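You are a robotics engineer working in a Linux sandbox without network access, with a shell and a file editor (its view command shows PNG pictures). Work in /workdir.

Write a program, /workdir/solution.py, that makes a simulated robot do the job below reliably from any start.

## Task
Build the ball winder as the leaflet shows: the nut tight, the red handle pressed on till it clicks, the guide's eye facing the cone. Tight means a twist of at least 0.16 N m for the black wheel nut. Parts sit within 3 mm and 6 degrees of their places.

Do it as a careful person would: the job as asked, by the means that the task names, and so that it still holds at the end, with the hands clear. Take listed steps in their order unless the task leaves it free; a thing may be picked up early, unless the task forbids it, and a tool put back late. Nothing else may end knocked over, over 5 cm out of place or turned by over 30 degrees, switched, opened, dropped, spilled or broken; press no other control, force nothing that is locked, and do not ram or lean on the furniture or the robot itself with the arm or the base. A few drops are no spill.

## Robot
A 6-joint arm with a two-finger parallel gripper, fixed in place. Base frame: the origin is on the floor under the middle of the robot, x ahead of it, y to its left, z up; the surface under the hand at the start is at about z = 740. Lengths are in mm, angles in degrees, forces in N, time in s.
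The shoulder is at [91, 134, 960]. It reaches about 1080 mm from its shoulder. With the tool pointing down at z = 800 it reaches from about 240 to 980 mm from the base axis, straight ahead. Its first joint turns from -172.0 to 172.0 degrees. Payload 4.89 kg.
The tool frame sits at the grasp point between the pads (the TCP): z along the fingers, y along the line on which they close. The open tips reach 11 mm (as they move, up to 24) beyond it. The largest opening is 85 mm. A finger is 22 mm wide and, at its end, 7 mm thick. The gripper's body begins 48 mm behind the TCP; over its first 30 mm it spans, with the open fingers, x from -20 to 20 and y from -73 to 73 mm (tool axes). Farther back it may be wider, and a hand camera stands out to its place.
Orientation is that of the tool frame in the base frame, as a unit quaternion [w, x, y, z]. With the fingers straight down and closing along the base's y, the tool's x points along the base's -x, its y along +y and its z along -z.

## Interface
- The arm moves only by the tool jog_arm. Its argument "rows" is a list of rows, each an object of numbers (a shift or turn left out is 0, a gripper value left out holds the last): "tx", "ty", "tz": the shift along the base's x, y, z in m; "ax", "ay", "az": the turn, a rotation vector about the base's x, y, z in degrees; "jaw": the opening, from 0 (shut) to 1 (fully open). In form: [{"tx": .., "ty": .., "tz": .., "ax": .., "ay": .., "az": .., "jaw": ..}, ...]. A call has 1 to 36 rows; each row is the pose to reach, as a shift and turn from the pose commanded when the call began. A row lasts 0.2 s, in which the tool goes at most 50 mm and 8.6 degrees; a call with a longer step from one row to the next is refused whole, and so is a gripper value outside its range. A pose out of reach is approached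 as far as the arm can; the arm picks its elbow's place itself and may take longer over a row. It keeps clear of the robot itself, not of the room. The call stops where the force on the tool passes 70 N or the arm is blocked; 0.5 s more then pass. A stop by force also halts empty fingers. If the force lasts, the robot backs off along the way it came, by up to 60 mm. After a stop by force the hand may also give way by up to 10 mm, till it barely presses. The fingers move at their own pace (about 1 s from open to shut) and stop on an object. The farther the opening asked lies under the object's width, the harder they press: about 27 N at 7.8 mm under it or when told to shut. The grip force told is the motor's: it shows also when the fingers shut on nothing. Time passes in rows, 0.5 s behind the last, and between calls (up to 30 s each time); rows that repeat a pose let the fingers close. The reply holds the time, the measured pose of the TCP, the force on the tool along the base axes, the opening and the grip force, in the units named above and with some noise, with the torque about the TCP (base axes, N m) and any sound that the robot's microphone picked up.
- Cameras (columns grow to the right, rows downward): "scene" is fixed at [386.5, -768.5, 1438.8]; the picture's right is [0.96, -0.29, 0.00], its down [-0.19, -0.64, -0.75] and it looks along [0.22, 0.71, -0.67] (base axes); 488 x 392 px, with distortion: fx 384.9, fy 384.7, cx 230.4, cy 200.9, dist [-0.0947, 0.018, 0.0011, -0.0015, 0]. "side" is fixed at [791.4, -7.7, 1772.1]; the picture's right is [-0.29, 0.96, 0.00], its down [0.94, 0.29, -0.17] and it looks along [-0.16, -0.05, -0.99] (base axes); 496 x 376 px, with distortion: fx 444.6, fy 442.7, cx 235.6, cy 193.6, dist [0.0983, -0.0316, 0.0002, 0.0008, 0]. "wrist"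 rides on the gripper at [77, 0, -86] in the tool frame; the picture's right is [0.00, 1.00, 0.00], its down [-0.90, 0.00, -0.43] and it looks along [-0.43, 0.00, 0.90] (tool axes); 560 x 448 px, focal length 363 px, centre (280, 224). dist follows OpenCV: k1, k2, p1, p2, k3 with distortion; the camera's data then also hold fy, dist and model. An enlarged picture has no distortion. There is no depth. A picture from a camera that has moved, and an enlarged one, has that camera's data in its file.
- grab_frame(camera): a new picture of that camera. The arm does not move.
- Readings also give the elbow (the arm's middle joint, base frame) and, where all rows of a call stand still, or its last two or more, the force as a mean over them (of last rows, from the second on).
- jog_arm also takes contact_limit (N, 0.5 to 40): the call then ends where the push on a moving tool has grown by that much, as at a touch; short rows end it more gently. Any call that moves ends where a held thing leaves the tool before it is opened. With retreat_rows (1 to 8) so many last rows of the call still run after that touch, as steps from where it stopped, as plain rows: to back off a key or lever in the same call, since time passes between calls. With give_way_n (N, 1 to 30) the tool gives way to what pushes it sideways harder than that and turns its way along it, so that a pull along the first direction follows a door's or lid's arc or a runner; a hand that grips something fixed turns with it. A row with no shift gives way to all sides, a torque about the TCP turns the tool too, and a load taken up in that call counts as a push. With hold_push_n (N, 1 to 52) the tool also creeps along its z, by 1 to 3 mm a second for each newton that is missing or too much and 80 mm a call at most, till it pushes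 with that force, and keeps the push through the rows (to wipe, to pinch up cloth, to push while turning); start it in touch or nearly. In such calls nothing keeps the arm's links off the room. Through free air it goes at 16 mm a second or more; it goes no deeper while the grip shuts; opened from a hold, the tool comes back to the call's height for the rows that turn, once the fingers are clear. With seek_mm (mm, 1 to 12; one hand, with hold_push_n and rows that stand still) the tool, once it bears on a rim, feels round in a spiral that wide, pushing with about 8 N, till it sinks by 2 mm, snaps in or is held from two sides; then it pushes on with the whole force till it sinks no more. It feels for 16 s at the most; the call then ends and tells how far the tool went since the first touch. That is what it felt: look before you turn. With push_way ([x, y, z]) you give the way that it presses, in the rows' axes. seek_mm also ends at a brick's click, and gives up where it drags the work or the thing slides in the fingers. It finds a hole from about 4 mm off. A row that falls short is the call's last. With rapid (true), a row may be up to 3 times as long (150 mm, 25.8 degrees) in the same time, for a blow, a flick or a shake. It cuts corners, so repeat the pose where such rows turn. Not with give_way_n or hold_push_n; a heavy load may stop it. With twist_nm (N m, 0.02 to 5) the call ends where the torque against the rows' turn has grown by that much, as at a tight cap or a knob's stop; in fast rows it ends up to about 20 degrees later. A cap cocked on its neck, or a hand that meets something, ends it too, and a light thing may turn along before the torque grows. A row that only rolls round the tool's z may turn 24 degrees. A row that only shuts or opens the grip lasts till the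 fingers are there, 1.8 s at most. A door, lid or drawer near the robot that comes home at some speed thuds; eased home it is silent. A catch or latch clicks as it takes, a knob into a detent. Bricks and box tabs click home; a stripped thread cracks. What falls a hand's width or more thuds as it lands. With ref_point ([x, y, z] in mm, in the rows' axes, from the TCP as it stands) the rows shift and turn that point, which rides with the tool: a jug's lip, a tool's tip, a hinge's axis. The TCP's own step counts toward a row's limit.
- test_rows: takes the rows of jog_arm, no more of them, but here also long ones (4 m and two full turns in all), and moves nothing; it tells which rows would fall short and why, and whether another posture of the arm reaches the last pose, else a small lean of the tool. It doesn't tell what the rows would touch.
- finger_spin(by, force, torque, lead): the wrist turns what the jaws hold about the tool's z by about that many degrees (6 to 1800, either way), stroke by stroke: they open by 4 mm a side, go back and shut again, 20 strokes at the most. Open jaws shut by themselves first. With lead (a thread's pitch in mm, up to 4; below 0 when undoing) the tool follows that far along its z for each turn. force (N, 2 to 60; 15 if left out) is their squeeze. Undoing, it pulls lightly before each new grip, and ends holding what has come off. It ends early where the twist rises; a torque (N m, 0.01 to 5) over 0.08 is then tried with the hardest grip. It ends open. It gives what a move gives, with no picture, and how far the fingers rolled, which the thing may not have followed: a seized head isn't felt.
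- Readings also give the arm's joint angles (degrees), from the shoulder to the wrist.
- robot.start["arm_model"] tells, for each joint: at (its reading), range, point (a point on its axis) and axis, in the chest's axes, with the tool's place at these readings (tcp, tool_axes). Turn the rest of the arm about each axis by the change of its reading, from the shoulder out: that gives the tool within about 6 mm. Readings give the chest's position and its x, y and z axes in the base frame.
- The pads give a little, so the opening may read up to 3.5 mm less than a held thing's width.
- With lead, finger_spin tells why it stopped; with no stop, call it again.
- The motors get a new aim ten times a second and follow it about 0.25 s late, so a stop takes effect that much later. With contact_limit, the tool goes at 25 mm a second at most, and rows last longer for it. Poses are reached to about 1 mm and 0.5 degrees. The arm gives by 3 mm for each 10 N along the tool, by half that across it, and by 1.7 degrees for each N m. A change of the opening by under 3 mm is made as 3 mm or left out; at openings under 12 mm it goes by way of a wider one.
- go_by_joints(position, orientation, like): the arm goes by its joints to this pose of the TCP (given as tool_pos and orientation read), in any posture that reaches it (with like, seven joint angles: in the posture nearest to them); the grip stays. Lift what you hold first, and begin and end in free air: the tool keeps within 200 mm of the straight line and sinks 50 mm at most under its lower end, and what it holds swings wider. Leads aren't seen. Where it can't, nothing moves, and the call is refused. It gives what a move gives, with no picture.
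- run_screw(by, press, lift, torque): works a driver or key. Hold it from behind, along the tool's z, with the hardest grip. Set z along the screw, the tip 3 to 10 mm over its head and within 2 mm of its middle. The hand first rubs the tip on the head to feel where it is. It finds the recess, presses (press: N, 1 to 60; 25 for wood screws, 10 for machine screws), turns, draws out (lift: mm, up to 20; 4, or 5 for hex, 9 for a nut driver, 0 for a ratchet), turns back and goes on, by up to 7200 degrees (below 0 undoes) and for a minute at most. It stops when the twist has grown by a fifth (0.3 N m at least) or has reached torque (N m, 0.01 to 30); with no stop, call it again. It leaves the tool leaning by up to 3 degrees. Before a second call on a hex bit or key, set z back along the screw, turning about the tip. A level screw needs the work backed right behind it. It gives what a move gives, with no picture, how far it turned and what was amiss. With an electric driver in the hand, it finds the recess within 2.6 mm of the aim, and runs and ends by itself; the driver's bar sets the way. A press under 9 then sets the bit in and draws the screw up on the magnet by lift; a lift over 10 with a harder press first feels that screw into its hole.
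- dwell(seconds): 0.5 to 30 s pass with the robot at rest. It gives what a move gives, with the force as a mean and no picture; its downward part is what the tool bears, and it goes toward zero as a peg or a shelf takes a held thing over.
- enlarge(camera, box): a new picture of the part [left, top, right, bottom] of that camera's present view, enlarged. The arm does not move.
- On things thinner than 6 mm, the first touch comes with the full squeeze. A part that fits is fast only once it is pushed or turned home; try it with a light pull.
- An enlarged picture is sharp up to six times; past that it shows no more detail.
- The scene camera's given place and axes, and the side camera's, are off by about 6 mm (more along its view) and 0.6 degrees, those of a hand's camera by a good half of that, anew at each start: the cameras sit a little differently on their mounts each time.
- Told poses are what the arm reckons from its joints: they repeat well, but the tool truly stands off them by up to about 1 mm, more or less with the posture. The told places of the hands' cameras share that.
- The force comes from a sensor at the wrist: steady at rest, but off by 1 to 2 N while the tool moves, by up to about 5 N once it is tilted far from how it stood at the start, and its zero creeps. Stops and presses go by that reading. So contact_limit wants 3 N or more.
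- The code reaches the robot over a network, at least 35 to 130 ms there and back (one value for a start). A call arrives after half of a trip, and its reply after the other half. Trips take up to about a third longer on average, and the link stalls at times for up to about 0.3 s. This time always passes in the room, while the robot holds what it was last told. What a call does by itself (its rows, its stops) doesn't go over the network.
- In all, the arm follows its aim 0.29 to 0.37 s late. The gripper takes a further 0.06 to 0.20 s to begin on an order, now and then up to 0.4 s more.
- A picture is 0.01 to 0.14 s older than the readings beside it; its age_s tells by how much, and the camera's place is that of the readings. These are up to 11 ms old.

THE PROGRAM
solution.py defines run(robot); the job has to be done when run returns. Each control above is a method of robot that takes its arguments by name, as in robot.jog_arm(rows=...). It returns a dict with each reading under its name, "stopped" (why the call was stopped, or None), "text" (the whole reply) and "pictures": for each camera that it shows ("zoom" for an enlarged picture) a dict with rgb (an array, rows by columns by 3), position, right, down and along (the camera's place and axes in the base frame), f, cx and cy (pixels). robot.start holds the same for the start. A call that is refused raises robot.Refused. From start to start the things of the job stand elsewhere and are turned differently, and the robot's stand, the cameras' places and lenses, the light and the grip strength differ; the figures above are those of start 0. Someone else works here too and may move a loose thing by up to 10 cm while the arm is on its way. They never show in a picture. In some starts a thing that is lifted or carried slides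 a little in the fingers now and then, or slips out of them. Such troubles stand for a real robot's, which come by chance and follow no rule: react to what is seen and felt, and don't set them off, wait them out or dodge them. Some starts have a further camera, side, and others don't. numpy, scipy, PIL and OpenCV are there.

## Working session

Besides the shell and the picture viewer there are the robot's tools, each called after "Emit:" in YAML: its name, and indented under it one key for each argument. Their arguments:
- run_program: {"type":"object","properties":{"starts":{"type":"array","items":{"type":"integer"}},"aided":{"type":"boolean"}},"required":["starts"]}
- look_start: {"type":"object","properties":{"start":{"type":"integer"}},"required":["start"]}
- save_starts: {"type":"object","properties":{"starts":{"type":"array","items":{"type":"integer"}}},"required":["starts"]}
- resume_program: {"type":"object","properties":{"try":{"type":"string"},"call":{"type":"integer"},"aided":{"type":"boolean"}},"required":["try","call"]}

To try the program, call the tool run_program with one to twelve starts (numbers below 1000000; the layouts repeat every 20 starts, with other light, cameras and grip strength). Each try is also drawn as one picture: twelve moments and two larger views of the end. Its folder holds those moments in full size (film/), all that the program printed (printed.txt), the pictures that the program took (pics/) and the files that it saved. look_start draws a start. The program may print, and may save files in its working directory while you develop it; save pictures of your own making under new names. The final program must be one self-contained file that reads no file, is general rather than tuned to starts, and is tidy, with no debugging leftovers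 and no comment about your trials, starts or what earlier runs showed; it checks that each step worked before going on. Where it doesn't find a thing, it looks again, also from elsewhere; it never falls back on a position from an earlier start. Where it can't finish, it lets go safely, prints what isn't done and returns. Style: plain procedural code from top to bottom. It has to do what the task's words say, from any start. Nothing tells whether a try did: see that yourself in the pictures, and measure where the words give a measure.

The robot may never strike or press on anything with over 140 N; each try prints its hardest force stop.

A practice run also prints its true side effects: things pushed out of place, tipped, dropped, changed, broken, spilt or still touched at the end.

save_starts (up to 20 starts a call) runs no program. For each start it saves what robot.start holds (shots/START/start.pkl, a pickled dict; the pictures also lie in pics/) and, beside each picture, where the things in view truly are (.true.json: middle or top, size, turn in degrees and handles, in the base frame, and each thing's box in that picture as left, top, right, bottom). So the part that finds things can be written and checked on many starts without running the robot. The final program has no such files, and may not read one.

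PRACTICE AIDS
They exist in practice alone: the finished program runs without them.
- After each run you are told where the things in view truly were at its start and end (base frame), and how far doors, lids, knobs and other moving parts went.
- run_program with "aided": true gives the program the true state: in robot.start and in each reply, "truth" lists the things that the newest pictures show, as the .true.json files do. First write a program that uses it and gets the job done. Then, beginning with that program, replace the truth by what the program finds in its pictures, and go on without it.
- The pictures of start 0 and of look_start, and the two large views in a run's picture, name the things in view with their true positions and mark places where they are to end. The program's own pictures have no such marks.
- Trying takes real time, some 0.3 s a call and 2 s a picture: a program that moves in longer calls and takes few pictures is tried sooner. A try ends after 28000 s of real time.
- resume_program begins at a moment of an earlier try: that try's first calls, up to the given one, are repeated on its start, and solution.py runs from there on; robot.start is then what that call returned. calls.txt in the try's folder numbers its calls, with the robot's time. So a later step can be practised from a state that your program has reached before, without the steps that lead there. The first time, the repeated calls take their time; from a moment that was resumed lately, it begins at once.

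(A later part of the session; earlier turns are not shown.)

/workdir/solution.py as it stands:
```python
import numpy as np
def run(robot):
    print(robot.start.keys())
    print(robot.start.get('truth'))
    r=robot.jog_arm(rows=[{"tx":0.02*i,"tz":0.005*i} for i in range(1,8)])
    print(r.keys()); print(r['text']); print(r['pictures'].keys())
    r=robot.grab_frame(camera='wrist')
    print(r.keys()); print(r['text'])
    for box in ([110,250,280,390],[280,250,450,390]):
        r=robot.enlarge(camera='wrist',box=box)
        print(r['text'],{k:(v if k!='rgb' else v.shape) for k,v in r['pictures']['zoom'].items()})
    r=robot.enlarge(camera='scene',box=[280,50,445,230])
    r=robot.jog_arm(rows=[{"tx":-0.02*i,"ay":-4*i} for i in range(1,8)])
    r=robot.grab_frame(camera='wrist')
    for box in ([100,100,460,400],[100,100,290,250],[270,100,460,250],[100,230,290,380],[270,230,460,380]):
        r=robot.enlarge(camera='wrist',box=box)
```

View /workdir/pics/leaf.png

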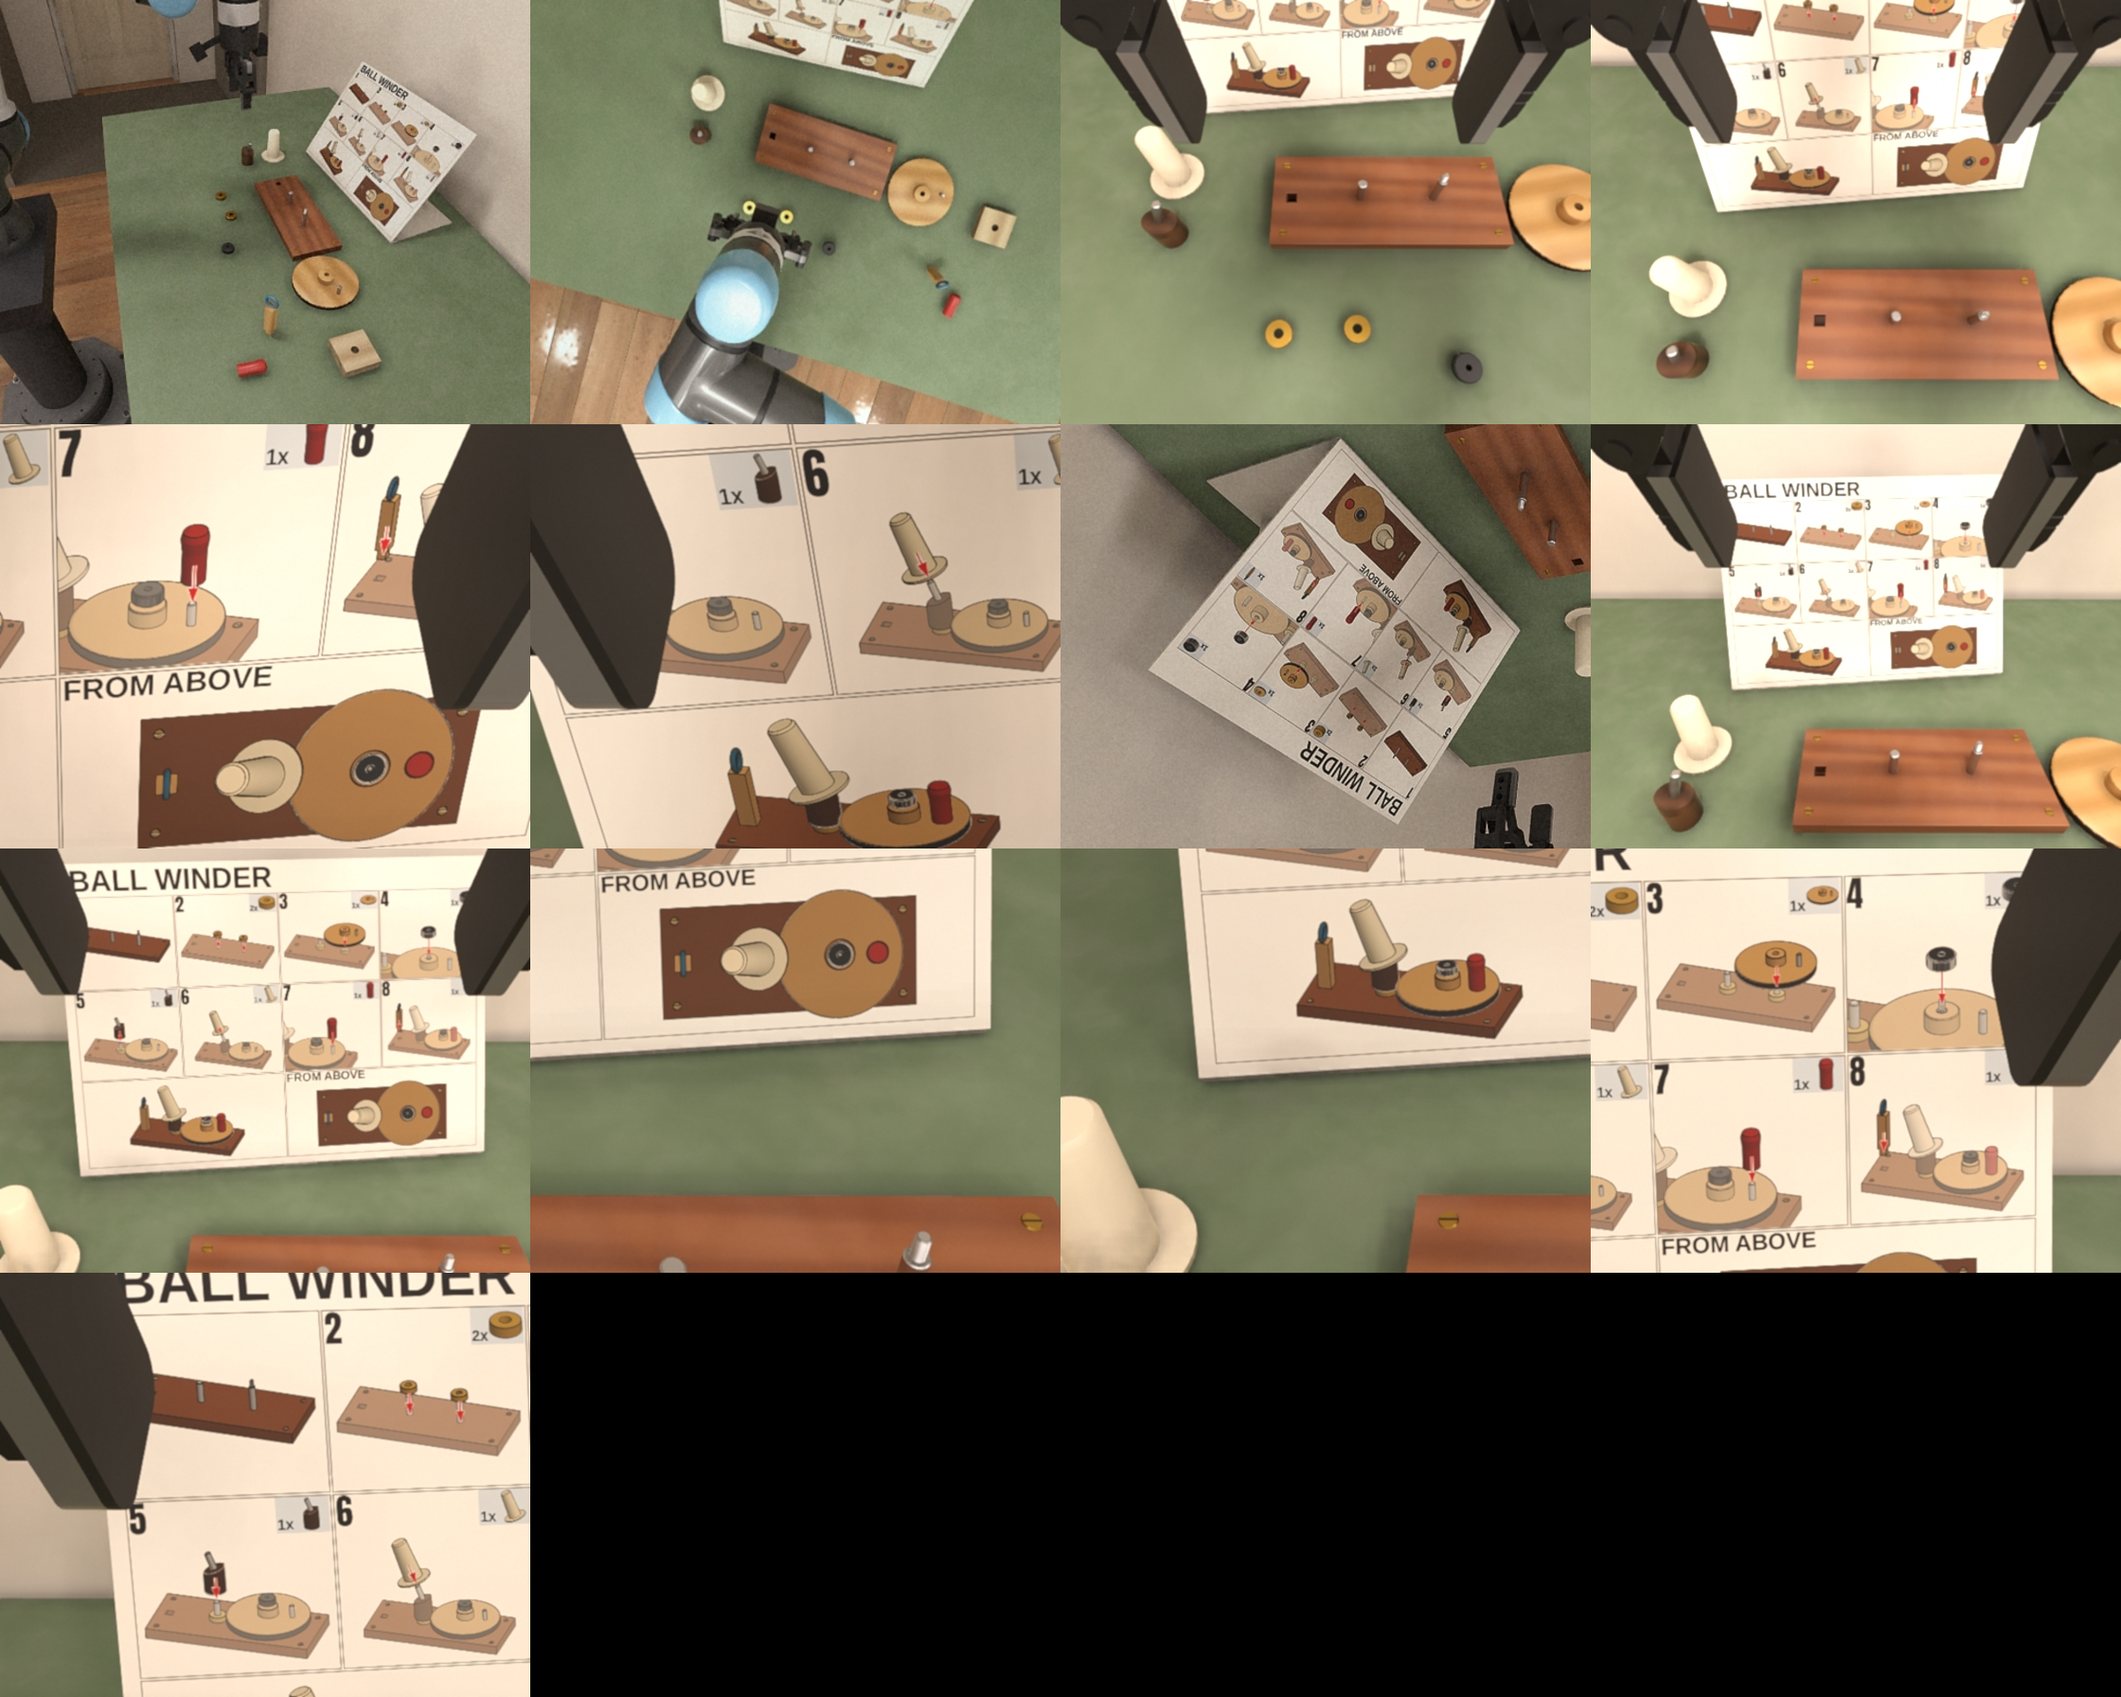

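```bash
cd /workdir && python3 -c "
import pickle,numpy as np
for s in range(20):
    d=pickle.load(open(f'shots/{s}/start.pkl','rb')); m=d['arm_model']
    w=d['pictures']['wrist']
    print(s,m['point'][0],m['point'][1],m['at'],np.round(np.array(d['tool_pos'])-w['position'],1), w['right'],w['along'])
print(m)
"; cat runs/002_start0/pics/003_zoom.json
```

```text
0 [60.0, 0.0, 0.0] [91.2, 134.4, 0.0] [-13.07, 7.89, 0.0, 95.63, 103.64, 89.97, -13.09] [ 75.8  -0.6 -87.1] [-1.e-04  1.e+00  4.e-04] [ 4.321e-01  3.000e-04 -9.018e-01]
1 [60.0, 0.0, 0.0] [7.9, 127.8, 0.0] [22.2, 13.64, 0.0, 94.9, 108.52, 89.96, 22.2] [ 77.9  -0.8 -87. ] [7.0e-04 1.0e+00 2.2e-03] [ 0.4302  0.0016 -0.9027]
2 [60.0, 0.0, 0.0] [43.0, 137.0, 0.0] [7.07, 1.25, 0.0, 104.86, 106.23, 89.94, 6.95] [ 78.2   0.5 -87.2] [-0.0026  1.      0.0022] [ 0.4325  0.003  -0.9016]
3 [60.0, 0.0, 0.0] [140.6, 112.0, 0.0] [-35.76, 3.94, 0.0, 98.46, 102.44, 90.01, -35.78] [ 77.9   0.2 -86.9] [-6.e-04  1.e+00 -5.e-04] [ 4.301e-01 -3.000e-04 -9.028e-01]
4 [60.0, 0.0, 0.0] [168.3, 85.5, 0.0] [-51.7, 4.92, 0.0, 92.63, 97.57, 89.99, -51.7] [ 77.1   1.1 -86.7] [-3.e-04  1.e+00  2.e-04] [ 4.307e-01  3.000e-04 -9.024e-01]
5 [60.0, 0.0, 0.0] [62.3, 138.0, 0.0] [-0.94, 11.44, 0.0, 93.93, 105.31, 90.03, -0.87] [ 76.2   0.2 -86.7] [-2.0e-04  1.0e+00 -1.3e-03] [ 0.4302 -0.0011 -0.9027]
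6 [60.0, 0.0, 0.0] [134.1, 116.4, 0.0] [-32.46, 10.52, 0.0, 87.22, 97.74, 90.0, -32.45] [ 75.5   0.8 -86.1] [-1.e-04  1.e+00 -3.e-04] [ 4.313e-01 -2.000e-04 -9.022e-01]
7 [60.0, 0.0, 0.0] [173.1, 79.1, 0.0] [-55.03, 11.68, 0.0, 82.73, 94.38, 89.98, -55.02] [ 76.2  -0.6 -87.2] [6.0e-04 1.0e+00 1.2e-03] [ 4.294e-01  8.000e-04 -9.031e-01]
8 [60.0, 0.0, 0.0] [153.9, 101.1, 0.0] [-42.86, -7.22, 0.0, 104.81, 97.74, 90.08, -42.83] [ 76.9   0.6 -86.8] [ 0.0012  1.     -0.0013] [ 0.4309 -0.0017 -0.9024]
9 [60.0, 0.0, 0.0] [120.5, 124.0, 0.0] [-26.01, -0.34, 0.0, 100.57, 100.25, 90.0, -26.01] [ 76.7  -1.2 -86.8] [ 5.e-04  1.e+00 -5.e-04] [ 4.310e-01 -7.000e-04 -9.024e-01]
10 [60.0, 0.0, 0.0] [189.2, 48.4, 0.0] [-69.48, -2.44, 0.0, 108.49, 106.1, 90.02, -69.49] [ 76.5   1.1 -87. ] [-5.e-04  1.e+00 -9.e-04] [ 4.307e-01 -5.000e-04 -9.025e-01]
11 [60.0, 0.0, 0.0] [170.5, 82.6, 0.0] [-53.23, -9.25, 0.0, 108.8, 99.57, 90.04, -53.26] [ 76.1   0.6 -87.1] [-8.e-04  1.e+00 -5.e-04] [ 4.295e-01 -1.000e-04 -9.031e-01]
12 [60.0, 0.0, 0.0] [49.4, 137.6, 0.0] [4.39, 13.16, 0.0, 92.63, 105.76, 89.96, 4.34] [ 75.9   0.8 -87. ] [-2.9e-03  1.0e+00  6.0e-04] [ 0.432   0.0017 -0.9019]
13 [60.0, 0.0, 0.0] [163.3, 91.5, 0.0] [-48.47, -12.88, 0.0, 121.09, 108.11, 90.18, -48.43] [ 75.5  -0.4 -87.3] [1.e-04 1.e+00 8.e-04] [ 4.268e-01  6.000e-04 -9.043e-01]
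14 [60.0, 0.0, 0.0] [-20.9, 111.8, 0.0] [35.88, 10.41, 0.0, 89.08, 99.49, 90.0, 35.9] [ 77.7   0.3 -86.7] [0.e+00 1.e+00 5.e-04] [ 4.307e-01  3.000e-04 -9.025e-01]
15 [60.0, 0.0, 0.0] [176.7, 73.7, 0.0] [-57.72, 10.3, 0.0, 95.75, 106.01, 89.97, -57.78] [ 76.8  -0.6 -86.7] [5.e-04 1.e+00 8.e-04] [ 4.309e-01  6.000e-04 -9.025e-01]
16 [60.0, 0.0, 0.0] [188.6, 50.0, 0.0] [-68.78, 10.01, 0.0, 88.56, 98.41, 89.98, -68.89] [ 77.8   0.3 -87. ] [-0.0018  1.      0.0035] [ 0.4302  0.004  -0.9027]
17 [60.0, 0.0, 0.0] [36.1, 135.9, 0.0] [9.98, 5.15, 0.0, 93.21, 98.4, 90.01, 9.96] [ 78.2  -0.1 -86.6] [-5.e-04  1.e+00 -4.e-04] [ 4.303e-01 -1.000e-04 -9.027e-01]
18 [60.0, 0.0, 0.0] [166.6, 87.7, 0.0] [-50.56, -4.4, 0.0, 107.75, 103.32, 90.12, -50.58] [ 77.8  -0.8 -86.9] [-0.0016  1.      0.001 ] [ 0.4282  0.0016 -0.9037]
19 [60.0, 0.0, 0.0] [179.7, 68.6, 0.0] [-60.17, -0.16, 0.0, 107.69, 107.54, 90.02, -60.26] [ 77.2  -0.7 -86.8] [-1.3e-03  1.0e+00  2.0e-04] [ 4.304e-01  8.000e-04 -9.027e-01]
{'at': [-60.17, -0.16, 0.0, 107.69, 107.54, 90.02, -60.26], 'range': [[-170.0, 170.0], [-95.0, 112.0], [0.0, 0.0], [2.0, 164.0], [-66.0, 273.0], [-170.0, 170.0], [-175.0, 175.0]], 'point': [[60.0, 0.0, 0.0], [179.7, 68.6, 0.0], [179.7, 68.6, 0.0], [65.5, 4.5, 425.0], [251.4, -319.8, 307.0], [361.6, -256.6, 307.0], [411.3, -343.4, 207.0]], 'axis': [[0.0, 0.0, 1.0], [0.8675, 0.4974, 0.0], [0.0, 0.0, 0.0], [0.8675, 0.4974, 0.0], [-0.8675, -0.4974, 0.0], [-0.4974, 0.8675, -0.0002], [-0.0003, -0.0004, -1.0]], 'slides': [False, False, False, False, False, False, False], 'tcp': [411.2, -343.5, 65.0], 'tool_axes': [[-1.0, -0.0015, 0.0003], [-0.0015, 1.0, -0.0004], [-0.0003, -0.0004, -1.0]]}
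{"position": [680.5, 9.4, 1169.2], "right": [0.0003, 1.0, 0.0001], "down": [0.902, -0.0004, 0.4316], "along": [0.4316, -0.0001, -0.902], "f": 1162.7, "cx": 552.0, "cy": -83.2, "age_s": 0.115}
```

Emit:
look_start:
  start: 4

```text
t: 0.0
tool_pos: [490.7, -329.0, 1090.0]
orientation: [0.0, 0.0, 1.0, 0.0]
ft_force: [0.0, 0.0, 0.0]
moment: [0.0, 0.0, 0.0]
width: 85.0
gripper_force: 0.1
joint angles: [-51.7, 4.9, 0.0, 92.6, 97.6, 90.0, -51.7]
elbow: [88.1, -24.1, 1382.9]
chest position: [0.2, -0.2, 960.0]
chest axes: [[1.0, 0.0, 0.0], [0.0, 1.0, 0.0], [0.0, 0.0, 1.0]]
pictures: runs/003_start4/pics/000_scene.png, runs/003_start4/pics/000_wrist.png, runs/003_start4/pics/000_side.png
```

View /workdir/runs/003_start4/pics/000_scene.png

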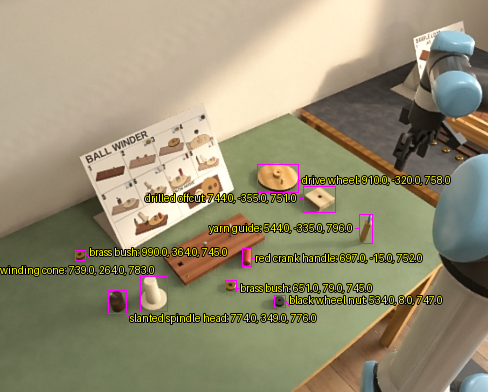

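```bash
cd /workdir && python3 -c "
import pickle,numpy as np
from scipy.spatial.transform import Rotation as Ro
for s in range(20):
    d=pickle.load(open(f'shots/{s}/start.pkl','rb')); m=d['arm_model']
    w=d['pictures']['wrist']
    R=np.array(m['tool_axes']).T
    print(s,np.round(R.T@(w['position']-np.array(d['tool_pos'])),1), np.round(R.T@w['along'],4),np.round(R.T@w['right'],4), np.round(np.array(m['tcp'])+d['chest position']-d['tool_pos'],1))
"
```

```text
0 [ 75.6   0.6 -87.3] [-4.302e-01  2.000e-04  9.027e-01] [-2.e-04  1.e+00 -4.e-04] [-0.2  0.2  0.1]
1 [ 78.    0.9 -87. ] [-0.4307  0.0011  0.9024] [-7.0e-04  1.0e+00 -1.6e-03] [-0.3  0.  -0.2]
2 [ 78.   -0.2 -87.4] [-4.307e-01  9.000e-04  9.025e-01] [ 5.e-04  1.e+00 -8.e-04] [-0.1 -0.1  0. ]
3 [ 77.9  -0.2 -86.9] [-4.296e-01  1.000e-04  9.030e-01] [ 2.e-04  1.e+00 -1.e-04] [0.2 0.  0.1]
4 [ 77.1  -1.1 -86.7] [-4.304e-01  4.000e-04  9.025e-01] [ 4.e-04  1.e+00 -3.e-04] [ 0.2 -0.2 -0.1]
5 [ 76.3  -0.3 -86.6] [-4.310e-01 -1.000e-04  9.023e-01] [1.3e-03 1.0e+00 7.0e-04] [ 0.2  0.2 -0.1]
6 [ 75.5  -0.8 -86.1] [-4.314e-01 -2.000e-04  9.022e-01] [3.e-04 1.e+00 4.e-04] [0.1 0.2 0.1]
7 [ 76.2   0.6 -87.2] [-4.293e-01  3.000e-04  9.031e-01] [-5.e-04  1.e+00 -6.e-04] [ 0.1 -0.1 -0.1]
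8 [ 76.8  -0.9 -86.9] [-0.4301  0.001   0.9028] [-6.0e-04  1.0e+00 -1.4e-03] [-0.1 -0.1  0.2]
9 [ 76.7   1.2 -86.8] [-4.307e-01 -7.000e-04  9.025e-01] [-6.e-04  1.e+00  4.e-04] [ 0.   0.2 -0.2]
10 [ 76.5  -1.2 -87. ] [-4.307e-01  4.000e-04  9.025e-01] [ 2.e-04  1.e+00 -2.e-04] [-0.3 -0.1 -0.1]
11 [ 76.1  -0.6 -87.1] [-4.298e-01  3.000e-04  9.030e-01] [ 3.e-04  1.e+00 -2.e-04] [-0.1  0.  -0.1]
12 [ 76.   -0.7 -86.9] [-4.326e-01  7.000e-04  9.016e-01] [2.1e-03 1.0e+00 1.0e-04] [ 0.   0.2 -0.1]
13 [ 75.8   0.3 -87. ] [-0.4301  0.0016  0.9028] [ 6.0e-04  1.0e+00 -1.6e-03] [-0.2  0.1 -0.3]
14 [ 77.7  -0.3 -86.7] [-4.308e-01  4.000e-04  9.025e-01] [ 3.e-04  1.e+00 -5.e-04] [-0.2  0.3 -0.1]
15 [ 76.8   0.7 -86.7] [-4.308e-01 -6.000e-04  9.025e-01] [-0.0015  1.      0.    ] [0.2 0.1 0. ]
16 [ 77.9   0.1 -86.9] [-4.308e-01  7.000e-04  9.024e-01] [-1.e-04  1.e+00 -8.e-04] [ 0.1 -0.1  0.1]
17 [ 78.1   0.1 -86.7] [-4.297e-01 -2.000e-04  9.030e-01] [1.e-04 1.e+00 3.e-04] [-0.2 -0.2  0. ]
18 [ 78.    0.8 -86.7] [-0.43    0.0022  0.9028] [ 0.0012  1.     -0.0018] [-0.4  0.  -0.2]
19 [ 77.2   0.8 -86.8] [-4.307e-01  5.000e-04  9.026e-01] [-2.e-04  1.e+00 -6.e-04] [0.  0.1 0. ]
```

```bash
mkdir -p /workdir/dev && cd /workdir && mv dev_*.py dev/ && cat > dev/lib0.py <<'E'
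import numpy as np, cv2, pickle, time
from scipy.spatial.transform import Rotation as Ro
np.set_printoptions(precision=2,suppress=True,linewidth=200)
S={}
DOWN=np.diag([-1.,1.,-1.])
def rz(a): return Ro.from_euler('z',a,degrees=True).as_matrix()
def ry(a): return Ro.from_euler('y',a,degrees=True).as_matrix()
def rx(a): return Ro.from_euler('x',a,degrees=True).as_matrix()
def note(r):
    if 'tool_pos' in r:
        q=r['orientation']; S['p']=np.array(r['tool_pos'],float); S['R']=Ro.from_quat([q[1],q[2],q[3],q[0]]).as_matrix(); S['r']=r
    if r.get('truth'): S['truth']=r['truth']
    return r
def begin(robot):
    S['robot']=robot; note(robot.start); S['shots']=[]
def rows_to(p,R,step=45.,turn=8.,jaw=None):
    d=np.array(p,float)-S['p']; w=Ro.from_matrix(R@S['R'].T).as_rotvec(degrees=True)
    n=int(max(1,np.ceil(np.linalg.norm(d)/step),np.ceil(np.linalg.norm(w)/turn)))
    rows=[]
    for i in range(1,n+1):
        k=i/n; row=dict(zip(('tx','ty','tz','ax','ay','az'),map(float,[*(d*k/1000),*(w*k)])))
        if jaw is not None: row['jaw']=jaw
        rows.append(row)
    return rows
def move(p,R=None,jaw=None,step=45.,turn=8.,**kw):
    R=S['R'] if R is None else R
    while True:
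        rows=rows_to(p,R,step,turn,jaw)
        r=note(S['robot'].jog_arm(rows=rows[:35]+([rows[-1]] if len(rows)<=35 and not kw else []),**kw))
        if r['stopped']: print('STOP',r['stopped'])
        if len(rows)<=35 or r['stopped']: return r
def jaw(w):
    return note(S['robot'].jog_arm(rows=[{'jaw':float(np.clip(w/85,0,1))}]))
def show(tag,r=None):
    r=r or S['r']; print(tag,'t',r['t'],'p',r['tool_pos'],'F',r['ft_force'],'M',r['moment'],'w',r['width'],'g',r['gripper_force'],'stop',r['stopped'],{k:v for k,v in r.items() if 'sound' in k or 'heard' in k})
def cam_pose():
    R=S['R']; return S['p']+R@np.array([77,0,-86.]), R@np.array([[0,1,0],[-.9025,0,-.4307],[-.4307,0,.9025]]).T
def shot(tag,at=None,size=None,camera='wrist'):
    if at is None: pic=note(S['robot'].grab_frame(camera=camera))['pictures'][camera]
    else:
        if camera=='wrist':
            c,A=cam_pose(); f,cx,cy=363.3,280,224
        else:
            q=S['robot'].start['pictures'][camera]; c=q['position']; A=np.array([q['right'],q['down'],q['along']]).T; f,cx,cy=q['f'],q['cx'],q['cy']
        v=A.T@(np.array(at)-c); u=np.array([cx+f*v[0]/v[2],cy+f*v[1]/v[2]]); h=f*size/v[2]/2
        W,H=(560,448) if camera=='wrist' else q['rgb'].shape[1::-1]
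        u=np.clip(u,[h*1.25,h],[W-h*1.25,H-h])
        pic=note(S['robot'].enlarge(camera=camera,box=[float(x) for x in (u[0]-h*1.25,u[1]-h,u[0]+h*1.25,u[1]+h)]))['pictures']['zoom']
    pic=dict(pic,tag=tag,p=S['p'].copy(),R=S['R'].copy(),r={k:v for k,v in S['r'].items() if k not in('pictures',)})
    S['shots'].append(pic); pickle.dump(S['shots'],open('shots.pkl','wb'))
    return pic
def view(at,dist,yaw=0,lean=0):
    """camera's axis through the point; lean is that of the tool, outward"""
    R=rz(yaw)@ry(-lean)@DOWN
    c=np.array(at)-R@np.array([-.4307,0,.9025])*dist
    return move(c-R@np.array([77,0,-86.]),R)
def truth(name):
    return [t for t in S['truth'] if name in t['name']]
E
cat > dev/t1.py <<'E'
def run(robot):
    begin(robot)
    T={t['name']:t for t in S['truth']}
    shot('hand',S['p']+[0,0,120],420,'scene')
    def look(tag,at,size,views):
        for d,yaw,lean in views:
            view(at,d,yaw,lean); shot(tag,at,size)
    look('base',[712,-45,760],280,[(330,0,-25)])
    look('pinA',[712,-18,775],70,[(230,0,-25),(230,0,25)])
    look('pinB',[712,-108,780],80,[(230,0,25),(230,0,-25)])
    look('hole',[712,65,757],60,[(230,0,-25),(230,0,10)])
    look('spindle',T['slanted spindle head']['centre'],95,[(230,0,-25),(230,45,25)])
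    look('cone',T['winding cone']['centre'],115,[(250,20,20)])
    look('bush',T['brass bush']['centre'],45,[(200,0,-25),(200,0,25)])
    look('nut',T['black wheel nut']['centre'],45,[(200,0,25),(200,0,-25)])
    look('wheel',T['drive wheel']['centre'],160,[(250,0,-25),(250,0,25)])
    view(T['yarn guide']['centre'],350,0,0)
    look('guide',T['yarn guide']['centre'],130,[(270,0,25),(270,-55,25),(270,0,-25)])
    view(T['red crank handle']['centre'],400,0,0)
    look('handle',T['red crank handle']['centre'],70,[(290,0,-25),(250,-100,25)])
    view(T['red crank handle']['centre'],400,0,0)
    look('offcut',[694,-455,755],100,[(300,0,-25)])
E
cat > dev/mont.py <<'E'
import sys,pickle,cv2,numpy as np
from PIL import Image
sh=pickle.load(open(sys.argv[1]+'/shots.pkl','rb'))
sel=eval(sys.argv[2]) if len(sys.argv)>2 else range(len(sh))
cols=int(sys.argv[3]) if len(sys.argv)>3 else 4
w=int(sys.argv[4]) if len(sys.argv)>4 else 480
h=w*4//5
ims=[]
for i in sel:
    if i>=len(sh): break
    im=sh[i]['rgb']
    if sh[i]['down'][2]>0.05: im=im[::-1,::-1]
    im=cv2.resize(np.ascontiguousarray(im),(w,h),interpolation=cv2.INTER_AREA); cv2.putText(im,f"{i} {sh[i]['tag']}",(5,18),0,0.55,(255,255,0),2); ims.append(im)
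while len(ims)%cols: ims.append(np.zeros((h,w,3),np.uint8))
Image.fromarray(np.vstack([np.hstack(ims[i:i+cols]) for i in range(0,len(ims),cols)])).save('/workdir/pics/m.png')
E
cat dev/lib0.py dev/t1.py > solution.py
```

```text
(no output)
```

Emit:
run_program:
  starts: [0]
  aided: true

```text
start 0: the program ran to its end; ended at 56 s after 48 calls; force stops 0; side effects: none; picture: runs/004_start0/film.png
truly, at the start (base frame, mm): brass bush middle [578.0, 59.0, 745.0], turned 63.0 degrees; brass bush middle [583.0, -23.0, 745.0], turned -66.0 degrees; drive wheel middle [716.0, -284.0, 758.0], turned -77.0 degrees; slanted spindle head middle [692.0, 194.0, 776.0], turned 133.0 degrees; winding cone middle [774.0, 204.0, 783.0], turned -100.0 degrees; yarn guide middle [565.0, -362.0, 796.0], turned 37.0 degrees; black wheel nut middle [545.0, -132.0, 747.0], turned -123.0 degrees; red crank handle middle [509.0, -428.0, 752.0], turned -106.0 degrees; ball winder leaflet middle [991.0, -3.0, 873.0], turned -85.0 degrees
truly, at the end (base frame, mm): brass bush middle [578.0, 59.0, 745.0], turned 63.0 degrees; brass bush middle [583.0, -23.0, 745.0], turned -66.0 degrees; drive wheel middle [716.0, -284.0, 758.0], turned -77.0 degrees; slanted spindle head middle [692.0, 194.0, 776.0], turned 133.0 degrees; winding cone middle [774.0, 204.0, 783.0], turned -100.0 degrees; yarn guide middle [565.0, -362.0, 796.0], turned 37.0 degrees; black wheel nut middle [545.0, -132.0, 747.0], turned -123.0 degrees; red crank handle middle [509.0, -428.0, 752.0], turned -106.0 degrees; drilled offcut middle [694.0, -455.0, 751.0], turned -90.0 degrees
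```

```bash
cd /workdir && ls runs/004_start0; python3 dev/mont.py runs/004_start0 "range(24)" 5 400
```

```text
calls.txt
film
film.png
pics
printed.txt
shots.pkl
solution.py
```

View /workdir/pics/m.png

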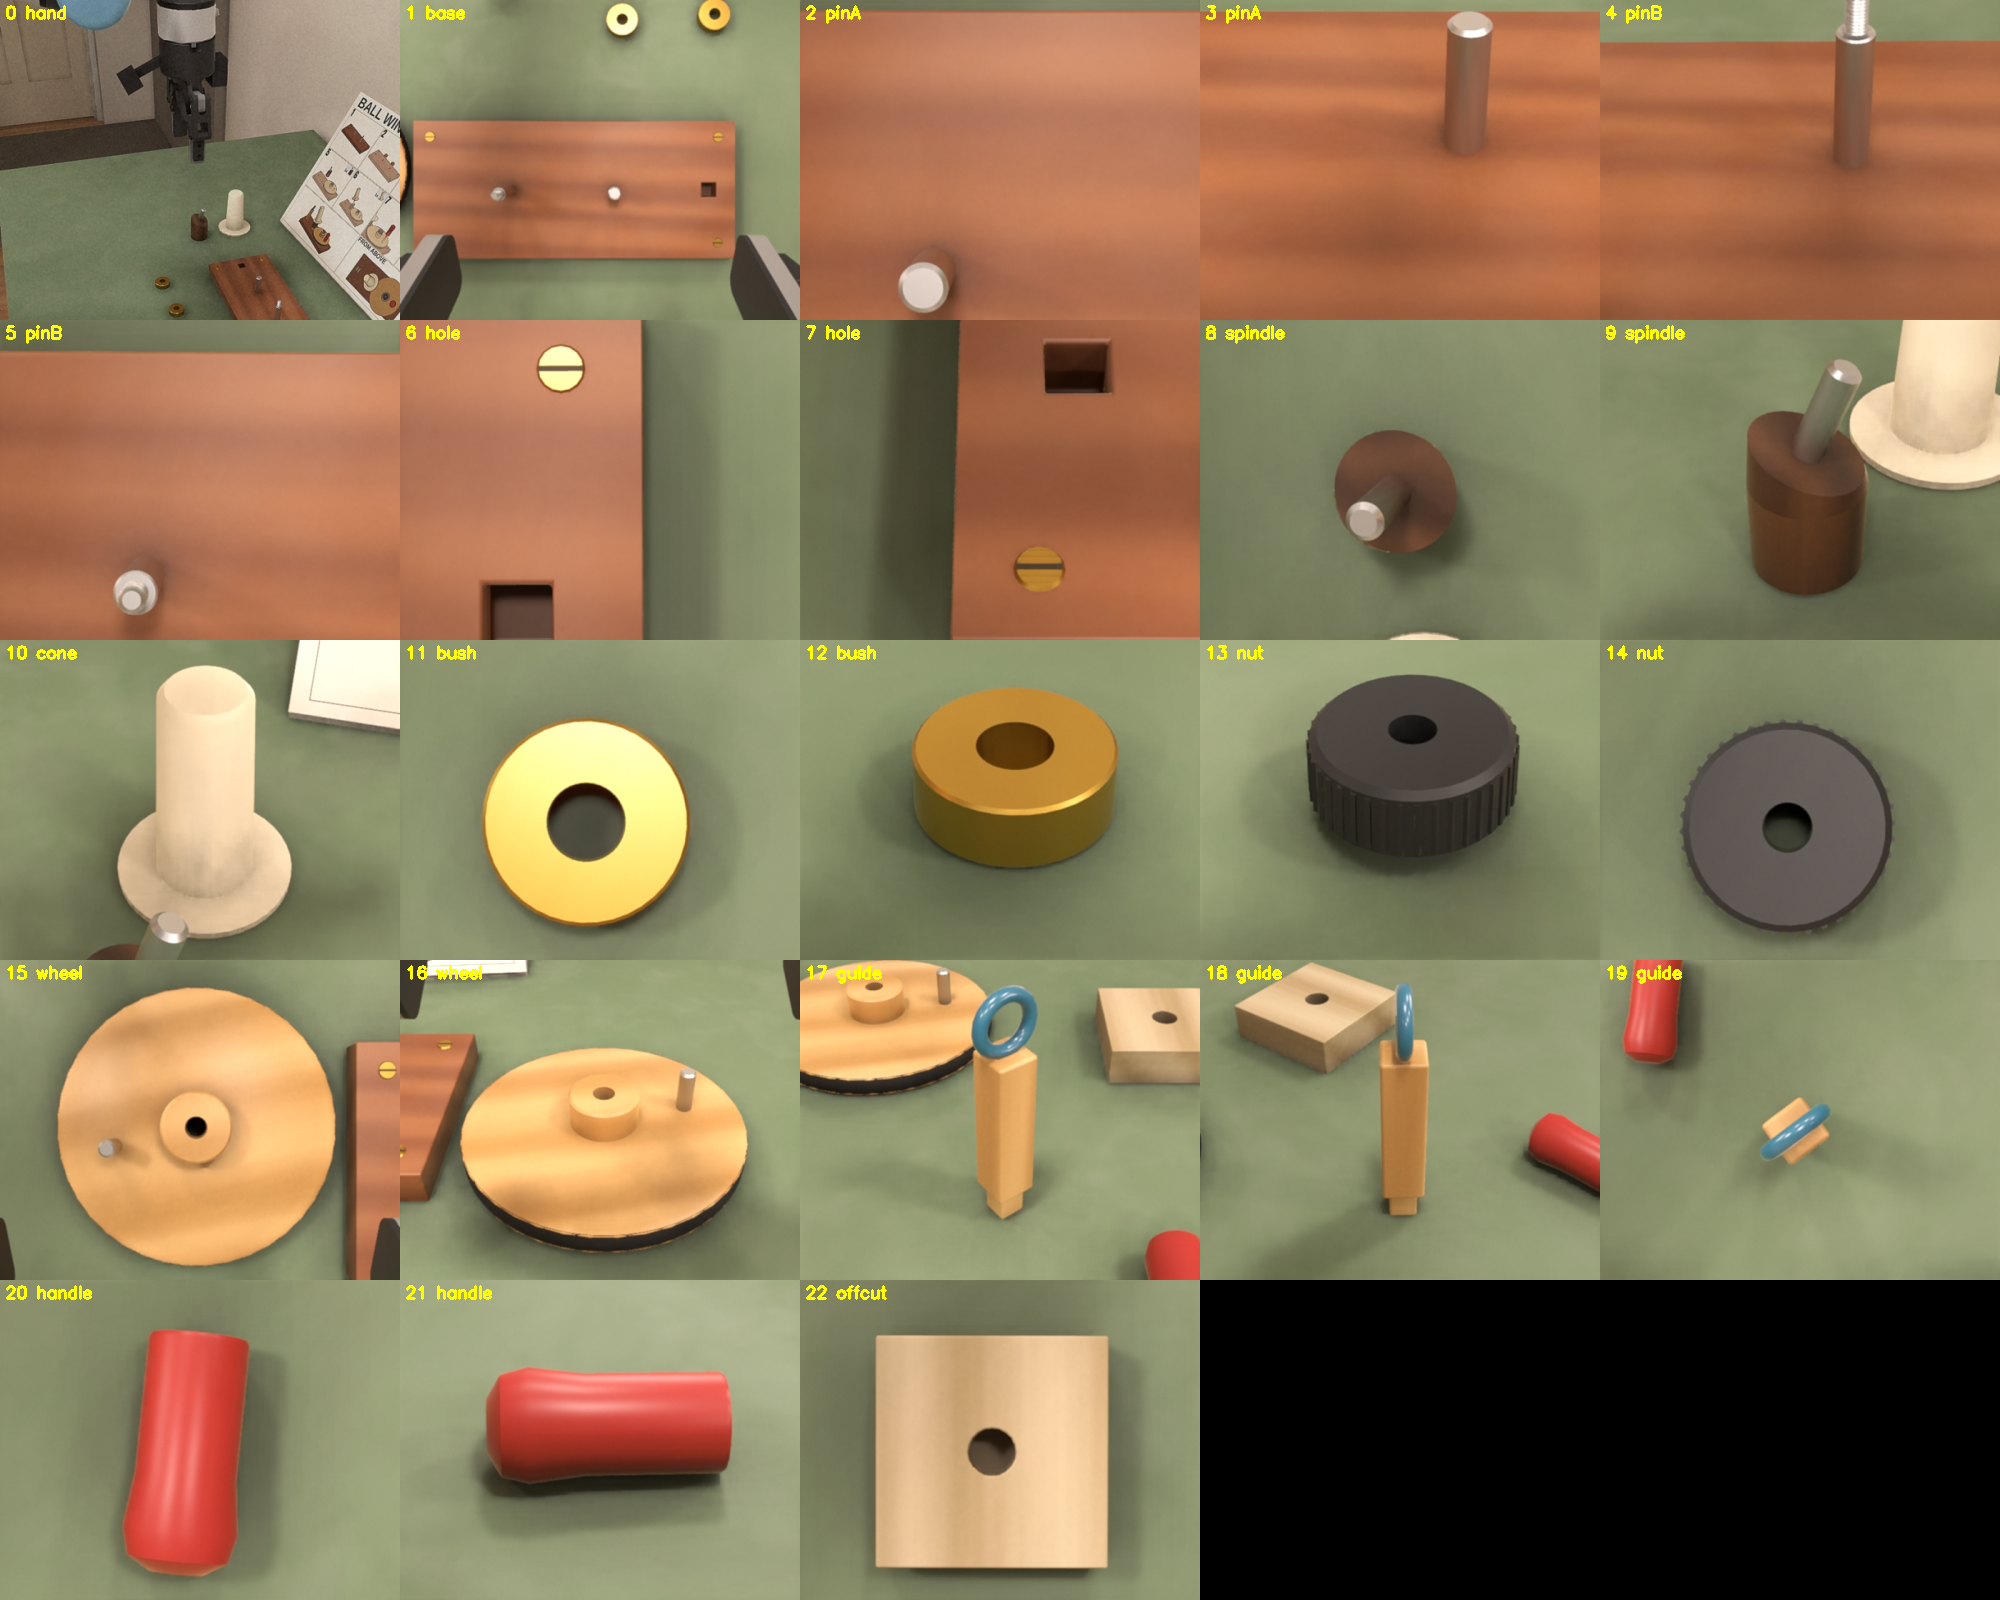

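```bash
cd /workdir && cat > dev/t2.py <<'E'
def run(robot):
    begin(robot)
    B=np.array([731,-12,757.])
    for yaw,lean,d in ((0,-25,330),(0,0,330),(0,0,220),(90,0,330),(90,0,220),(150,0,330),(45,0,260),(-45,0,260),(-90,0,330),(-90,0,220),(-150,0,330),(-90,-25,300),(0,25,300)):
        if abs(yaw)>100: move(S['p']+[0,0,30])
        if yaw==-45: view(B,300,0,0)
        view(B,d,yaw,lean); shot(f'base {yaw} {lean} {d}')
    for tag,at in (('A',[731,18,780]),('B',[731,-70,785])):
        for yaw,lean in ((0,0),(0,40),(90,0)):
            view(at,220,yaw,lean); shot(tag,at,80)
    view(B,330,0,0)
    # the hand, seen by the scene camera
    sc=robot.start['pictures']['scene']
    P=np.array([520,-330,1050.])
    az=np.degrees(np.arctan2(*(P-sc['position'])[1::-1]))
    for yaw,w in ((az,85),(az,20),(az-90,20),(az-180,50)):
        move(P,rz(yaw)@DOWN); jaw(w); show('hand'); shot('hand',P+[0,0,90],330,'scene')
    move([450,-150,800],DOWN)
    for w in (85,60,45,36,28,20,0):
        jaw(w); move([450,-150,775],DOWN); 
        r=move([450,-150,740],contact_limit=4,step=3); show(f'touch {w}')
        r=note(robot.dwell(seconds=0.5)); show('   dwell')
        move([450,-150,775],DOWN); show('   up'); shot(f'fingers {w}')
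    print(r['text'])
E
cat dev/lib0.py dev/t2.py > solution.py
```

```text
(no output)
```

Emit:
run_program:
  starts: [0]

```text
start 0: the program ran to its end; ended at 120 s after 97 calls; force stops 0; side effects: none; picture: runs/005_start0/film.png
truly, at the start (base frame, mm): brass bush middle [578.0, 59.0, 745.0], turned 63.0 degrees; brass bush middle [583.0, -23.0, 745.0], turned -66.0 degrees; drive wheel middle [716.0, -284.0, 758.0], turned -77.0 degrees; slanted spindle head middle [692.0, 194.0, 776.0], turned 133.0 degrees; winding cone middle [774.0, 204.0, 783.0], turned -100.0 degrees; yarn guide middle [565.0, -362.0, 796.0], turned 37.0 degrees; black wheel nut middle [545.0, -132.0, 747.0], turned -123.0 degrees; red crank handle middle [509.0, -428.0, 752.0], turned -106.0 degrees; ball winder leaflet middle [991.0, -3.0, 873.0], turned -85.0 degrees
truly, at the end (base frame, mm): brass bush middle [578.0, 59.0, 745.0], turned 63.0 degrees; brass bush middle [583.0, -23.0, 745.0], turned -66.0 degrees; drive wheel middle [716.0, -284.0, 758.0], turned -77.0 degrees; slanted spindle head middle [692.0, 194.0, 776.0], turned 133.0 degrees; winding cone middle [774.0, 204.0, 783.0], turned -100.0 degrees; yarn guide middle [565.0, -362.0, 796.0], turned 37.0 degrees; black wheel nut middle [545.0, -132.0, 747.0], turned -123.0 degrees; red crank handle middle [509.0, -428.0, 752.0], turned -106.0 degrees; drilled offcut middle [694.0, -455.0, 751.0], turned -90.0 degrees
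e row's line, as far along as the tool got {}
   dwell t 100.2 p [449.5, -149.6, 763.3] F [0.6, -0.2, 0.1] M [0.05, 0.07, 0.01] w 36.0 g 0.1 stop None {}
   up t 101.3 p [449.7, -149.8, 775.2] F [0.7, -0.4, 0.3] M [0.06, 0.08, 0.01] w 36.0 g 0.1 stop None {}
STOP stopped in row 6: the force on the tool changed by as much as was asked; the commanded pose now lies on the row's line, as far along as the tool got
touch 28 t 105.4 p [450.8, -150.9, 763.9] F [0.0, 0.0, 1.6] M [0.0, 0.03, 0.01] w 27.9 g 0.1 stop stopped in row 6: the force on the tool changed by as much as was asked; the commanded pose now lies on the row's line, as far along as the tool got {}
   dwell t 106.4 p [450.8, -150.9, 763.9] F [0.4, 0.0, 0.8] M [0.01, 0.04, 0.01] w 27.9 g 0.0 stop None {}
   up t 107.5 p [450.0, -149.3, 774.6] F [-0.1, -0.1, 0.7] M [0.01, -0.03, 0.01] w 27.9 g 0.0 stop None {}
STOP stopped in row 6: the force on the tool changed by as much as was asked; the commanded pose now lies on the row's line, as far along as the tool got
touch 20 t 111.5 p [450.0, -150.7, 764.4] F [0.9, -0.1, 1.1] M [0.04, 0.14, 0.02] w 20.0 g 0.0 stop stopped in row 6: the force on the tool changed by as much as was asked; the commanded pose now lies on the row's line, as far along as the tool got {}
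   dwell t 112.6 p [450.0, -150.7, 764.4] F [0.8, -0.2, 1.0] M [0.03, 0.13, 0.01] w 20.0 g 0.0 stop None {}
   up t 113.7 p [449.2, -149.5, 775.0] F [1.0, -0.4, 0.5] M [0.06, 0.15, 0.01] w 20.0 g 0.1 stop None {}
STOP stopped in row 6: the force on the tool changed by as much as was asked; the commanded pose now lies on the row's line, as far along as the tool got
touch 0 t 117.8 p [450.1, -150.6, 764.2] F [1.1, -0.3, 2.4] M [0.11, 0.18, 0.01] w 0.0 g 20.8 stop stopped in row 6: the force on the tool changed by as much as was asked; the commanded pose now lies on the row's line, as far along as the tool got {}
   dwell t 118.9 p [450.2, -150.6, 764.2] F [1.4, -0.4, 1.6] M [0.07, 0.2, 0.01] w 0.0 g 19.7 stop None {}
   up t 120.0 p [450.3, -149.7, 774.9] F [0.8, 0.3, 0.5] M [-0.04, 0.13, 0.0] w 0.0 g 20.1 stop None {}
t: 118.9
tool_pos: [450.2, -150.6, 764.2]
orientation: [0.003, 0.002, 1.0, -0.004]
ft_force: [1.4, -0.4, 1.6]
mean force: [1.14, -0.34, 1.58]
moment: [0.07, 0.2, 0.01]
width: 0.0
gripper_force: 19.7
joint angles: [-39.7, 18.4, 0.0, 137.6, 156.5, 90.1, -39.5]
elbow: [168.1, -79.9, 1363.1]
chest position: [-0.1, 0.2, 960.0]
chest axes: [[1.0, 0.0, 0.0], [0.0, 1.0, 0.0], [0.0, 0.0, 1.0]]
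```

```bash
cd /workdir && grep -v STOP runs/005_start0/printed.txt | cut -c1-110 | head -30; python3 dev/mont.py runs/005_start0 "[13,14,16,17,19,20,21,22,23,27]" 4 500
```

```text
hand t 58.8 p [520.3, -330.1, 1050.4] F [0.7, 0.4, 0.6] M [-0.04, 0.1, -0.01] w 85.2 g 0.1 stop None {}
hand t 61.7 p [520.5, -330.0, 1049.5] F [0.3, -0.2, 1.3] M [0.04, 0.04, 0.02] w 20.0 g 0.0 stop None {}
hand t 65.9 p [519.2, -329.8, 1050.0] F [1.1, 0.3, 1.1] M [-0.02, 0.17, 0.0] w 20.0 g 0.1 stop None {}
hand t 70.8 p [520.6, -330.6, 1050.0] F [0.7, -0.1, 0.3] M [0.01, 0.11, 0.01] w 50.1 g 0.1 stop None {}
touch 85 t 79.7 p [449.8, -150.1, 751.6] F [0.7, 0.0, 2.5] M [0.07, 0.15, -0.01] w 85.2 g 0.7 stop stopped in 
   dwell t 80.8 p [449.8, -150.2, 751.6] F [0.8, -0.4, 1.6] M [0.09, 0.16, -0.02] w 85.2 g 0.1 stop None {}
   up t 81.8 p [450.1, -150.1, 774.8] F [1.3, 0.1, 0.4] M [-0.02, 0.18, 0.01] w 85.2 g 0.1 stop None {}
touch 60 t 86.4 p [450.4, -149.3, 759.2] F [0.8, 1.2, 3.1] M [-0.06, 0.15, 0.0] w 60.1 g 0.0 stop stopped in r
   dwell t 87.5 p [450.5, -149.6, 759.3] F [0.8, 0.5, 2.0] M [-0.03, 0.11, 0.0] w 60.1 g 0.1 stop None {}
   up t 88.5 p [449.4, -150.2, 774.6] F [1.1, 0.1, 0.7] M [0.0, 0.15, 0.0] w 60.1 g 0.0 stop None {}
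touch 45 t 92.9 p [450.2, -150.1, 762.0] F [0.4, 0.1, 2.0] M [0.02, 0.06, 0.02] w 45.2 g 0.0 stop stopped in r
   dwell t 94.0 p [450.2, -150.1, 762.0] F [0.4, 0.2, 1.3] M [-0.01, 0.03, 0.01] w 45.2 g 0.1 stop None {}
   up t 95.1 p [450.3, -150.0, 774.8] F [0.8, -0.3, 0.8] M [0.05, 0.12, 0.01] w 45.2 g 0.2 stop None {}
touch 36 t 99.2 p [450.4, -150.1, 763.2] F [0.3, -0.1, 1.0] M [0.01, 0.07, 0.01] w 36.0 g 0.4 stop stopped in 
   dwell t 100.2 p [449.5, -149.6, 763.3] F [0.6, -0.2, 0.1] M [0.05, 0.07, 0.01] w 36.0 g 0.1 stop None {}
   up t 101.3 p [449.7, -149.8, 775.2] F [0.7, -0.4, 0.3] M [0.06, 0.08, 0.01] w 36.0 g 0.1 stop None {}
touch 28 t 105.4 p [450.8, -150.9, 763.9] F [0.0, 0.0, 1.6] M [0.0, 0.03, 0.01] w 27.9 g 0.1 stop stopped in r
   dwell t 106.4 p [450.8, -150.9, 763.9] F [0.4, 0.0, 0.8] M [0.01, 0.04, 0.01] w 27.9 g 0.0 stop None {}
   up t 107.5 p [450.0, -149.3, 774.6] F [-0.1, -0.1, 0.7] M [0.01, -0.03, 0.01] w 27.9 g 0.0 stop None {}
touch 20 t 111.5 p [450.0, -150.7, 764.4] F [0.9, -0.1, 1.1] M [0.04, 0.14, 0.02] w 20.0 g 0.0 stop stopped in
   dwell t 112.6 p [450.0, -150.7, 764.4] F [0.8, -0.2, 1.0] M [0.03, 0.13, 0.01] w 20.0 g 0.0 stop None {}
   up t 113.7 p [449.2, -149.5, 775.0] F [1.0, -0.4, 0.5] M [0.06, 0.15, 0.01] w 20.0 g 0.1 stop None {}
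touch 0 t 117.8 p [450.1, -150.6, 764.2] F [1.1, -0.3, 2.4] M [0.11, 0.18, 0.01] w 0.0 g 20.8 stop stopped in 
   dwell t 118.9 p [450.2, -150.6, 764.2] F [1.4, -0.4, 1.6] M [0.07, 0.2, 0.01] w 0.0 g 19.7 stop None {}
   up t 120.0 p [450.3, -149.7, 774.9] F [0.8, 0.3, 0.5] M [-0.04, 0.13, 0.0] w 0.0 g 20.1 stop None {}
t: 118.9
tool_pos: [450.2, -150.6, 764.2]
orientation: [0.003, 0.002, 1.0, -0.004]
ft_force: [1.4, -0.4, 1.6]
mean force: [1.14, -0.34, 1.58]
```

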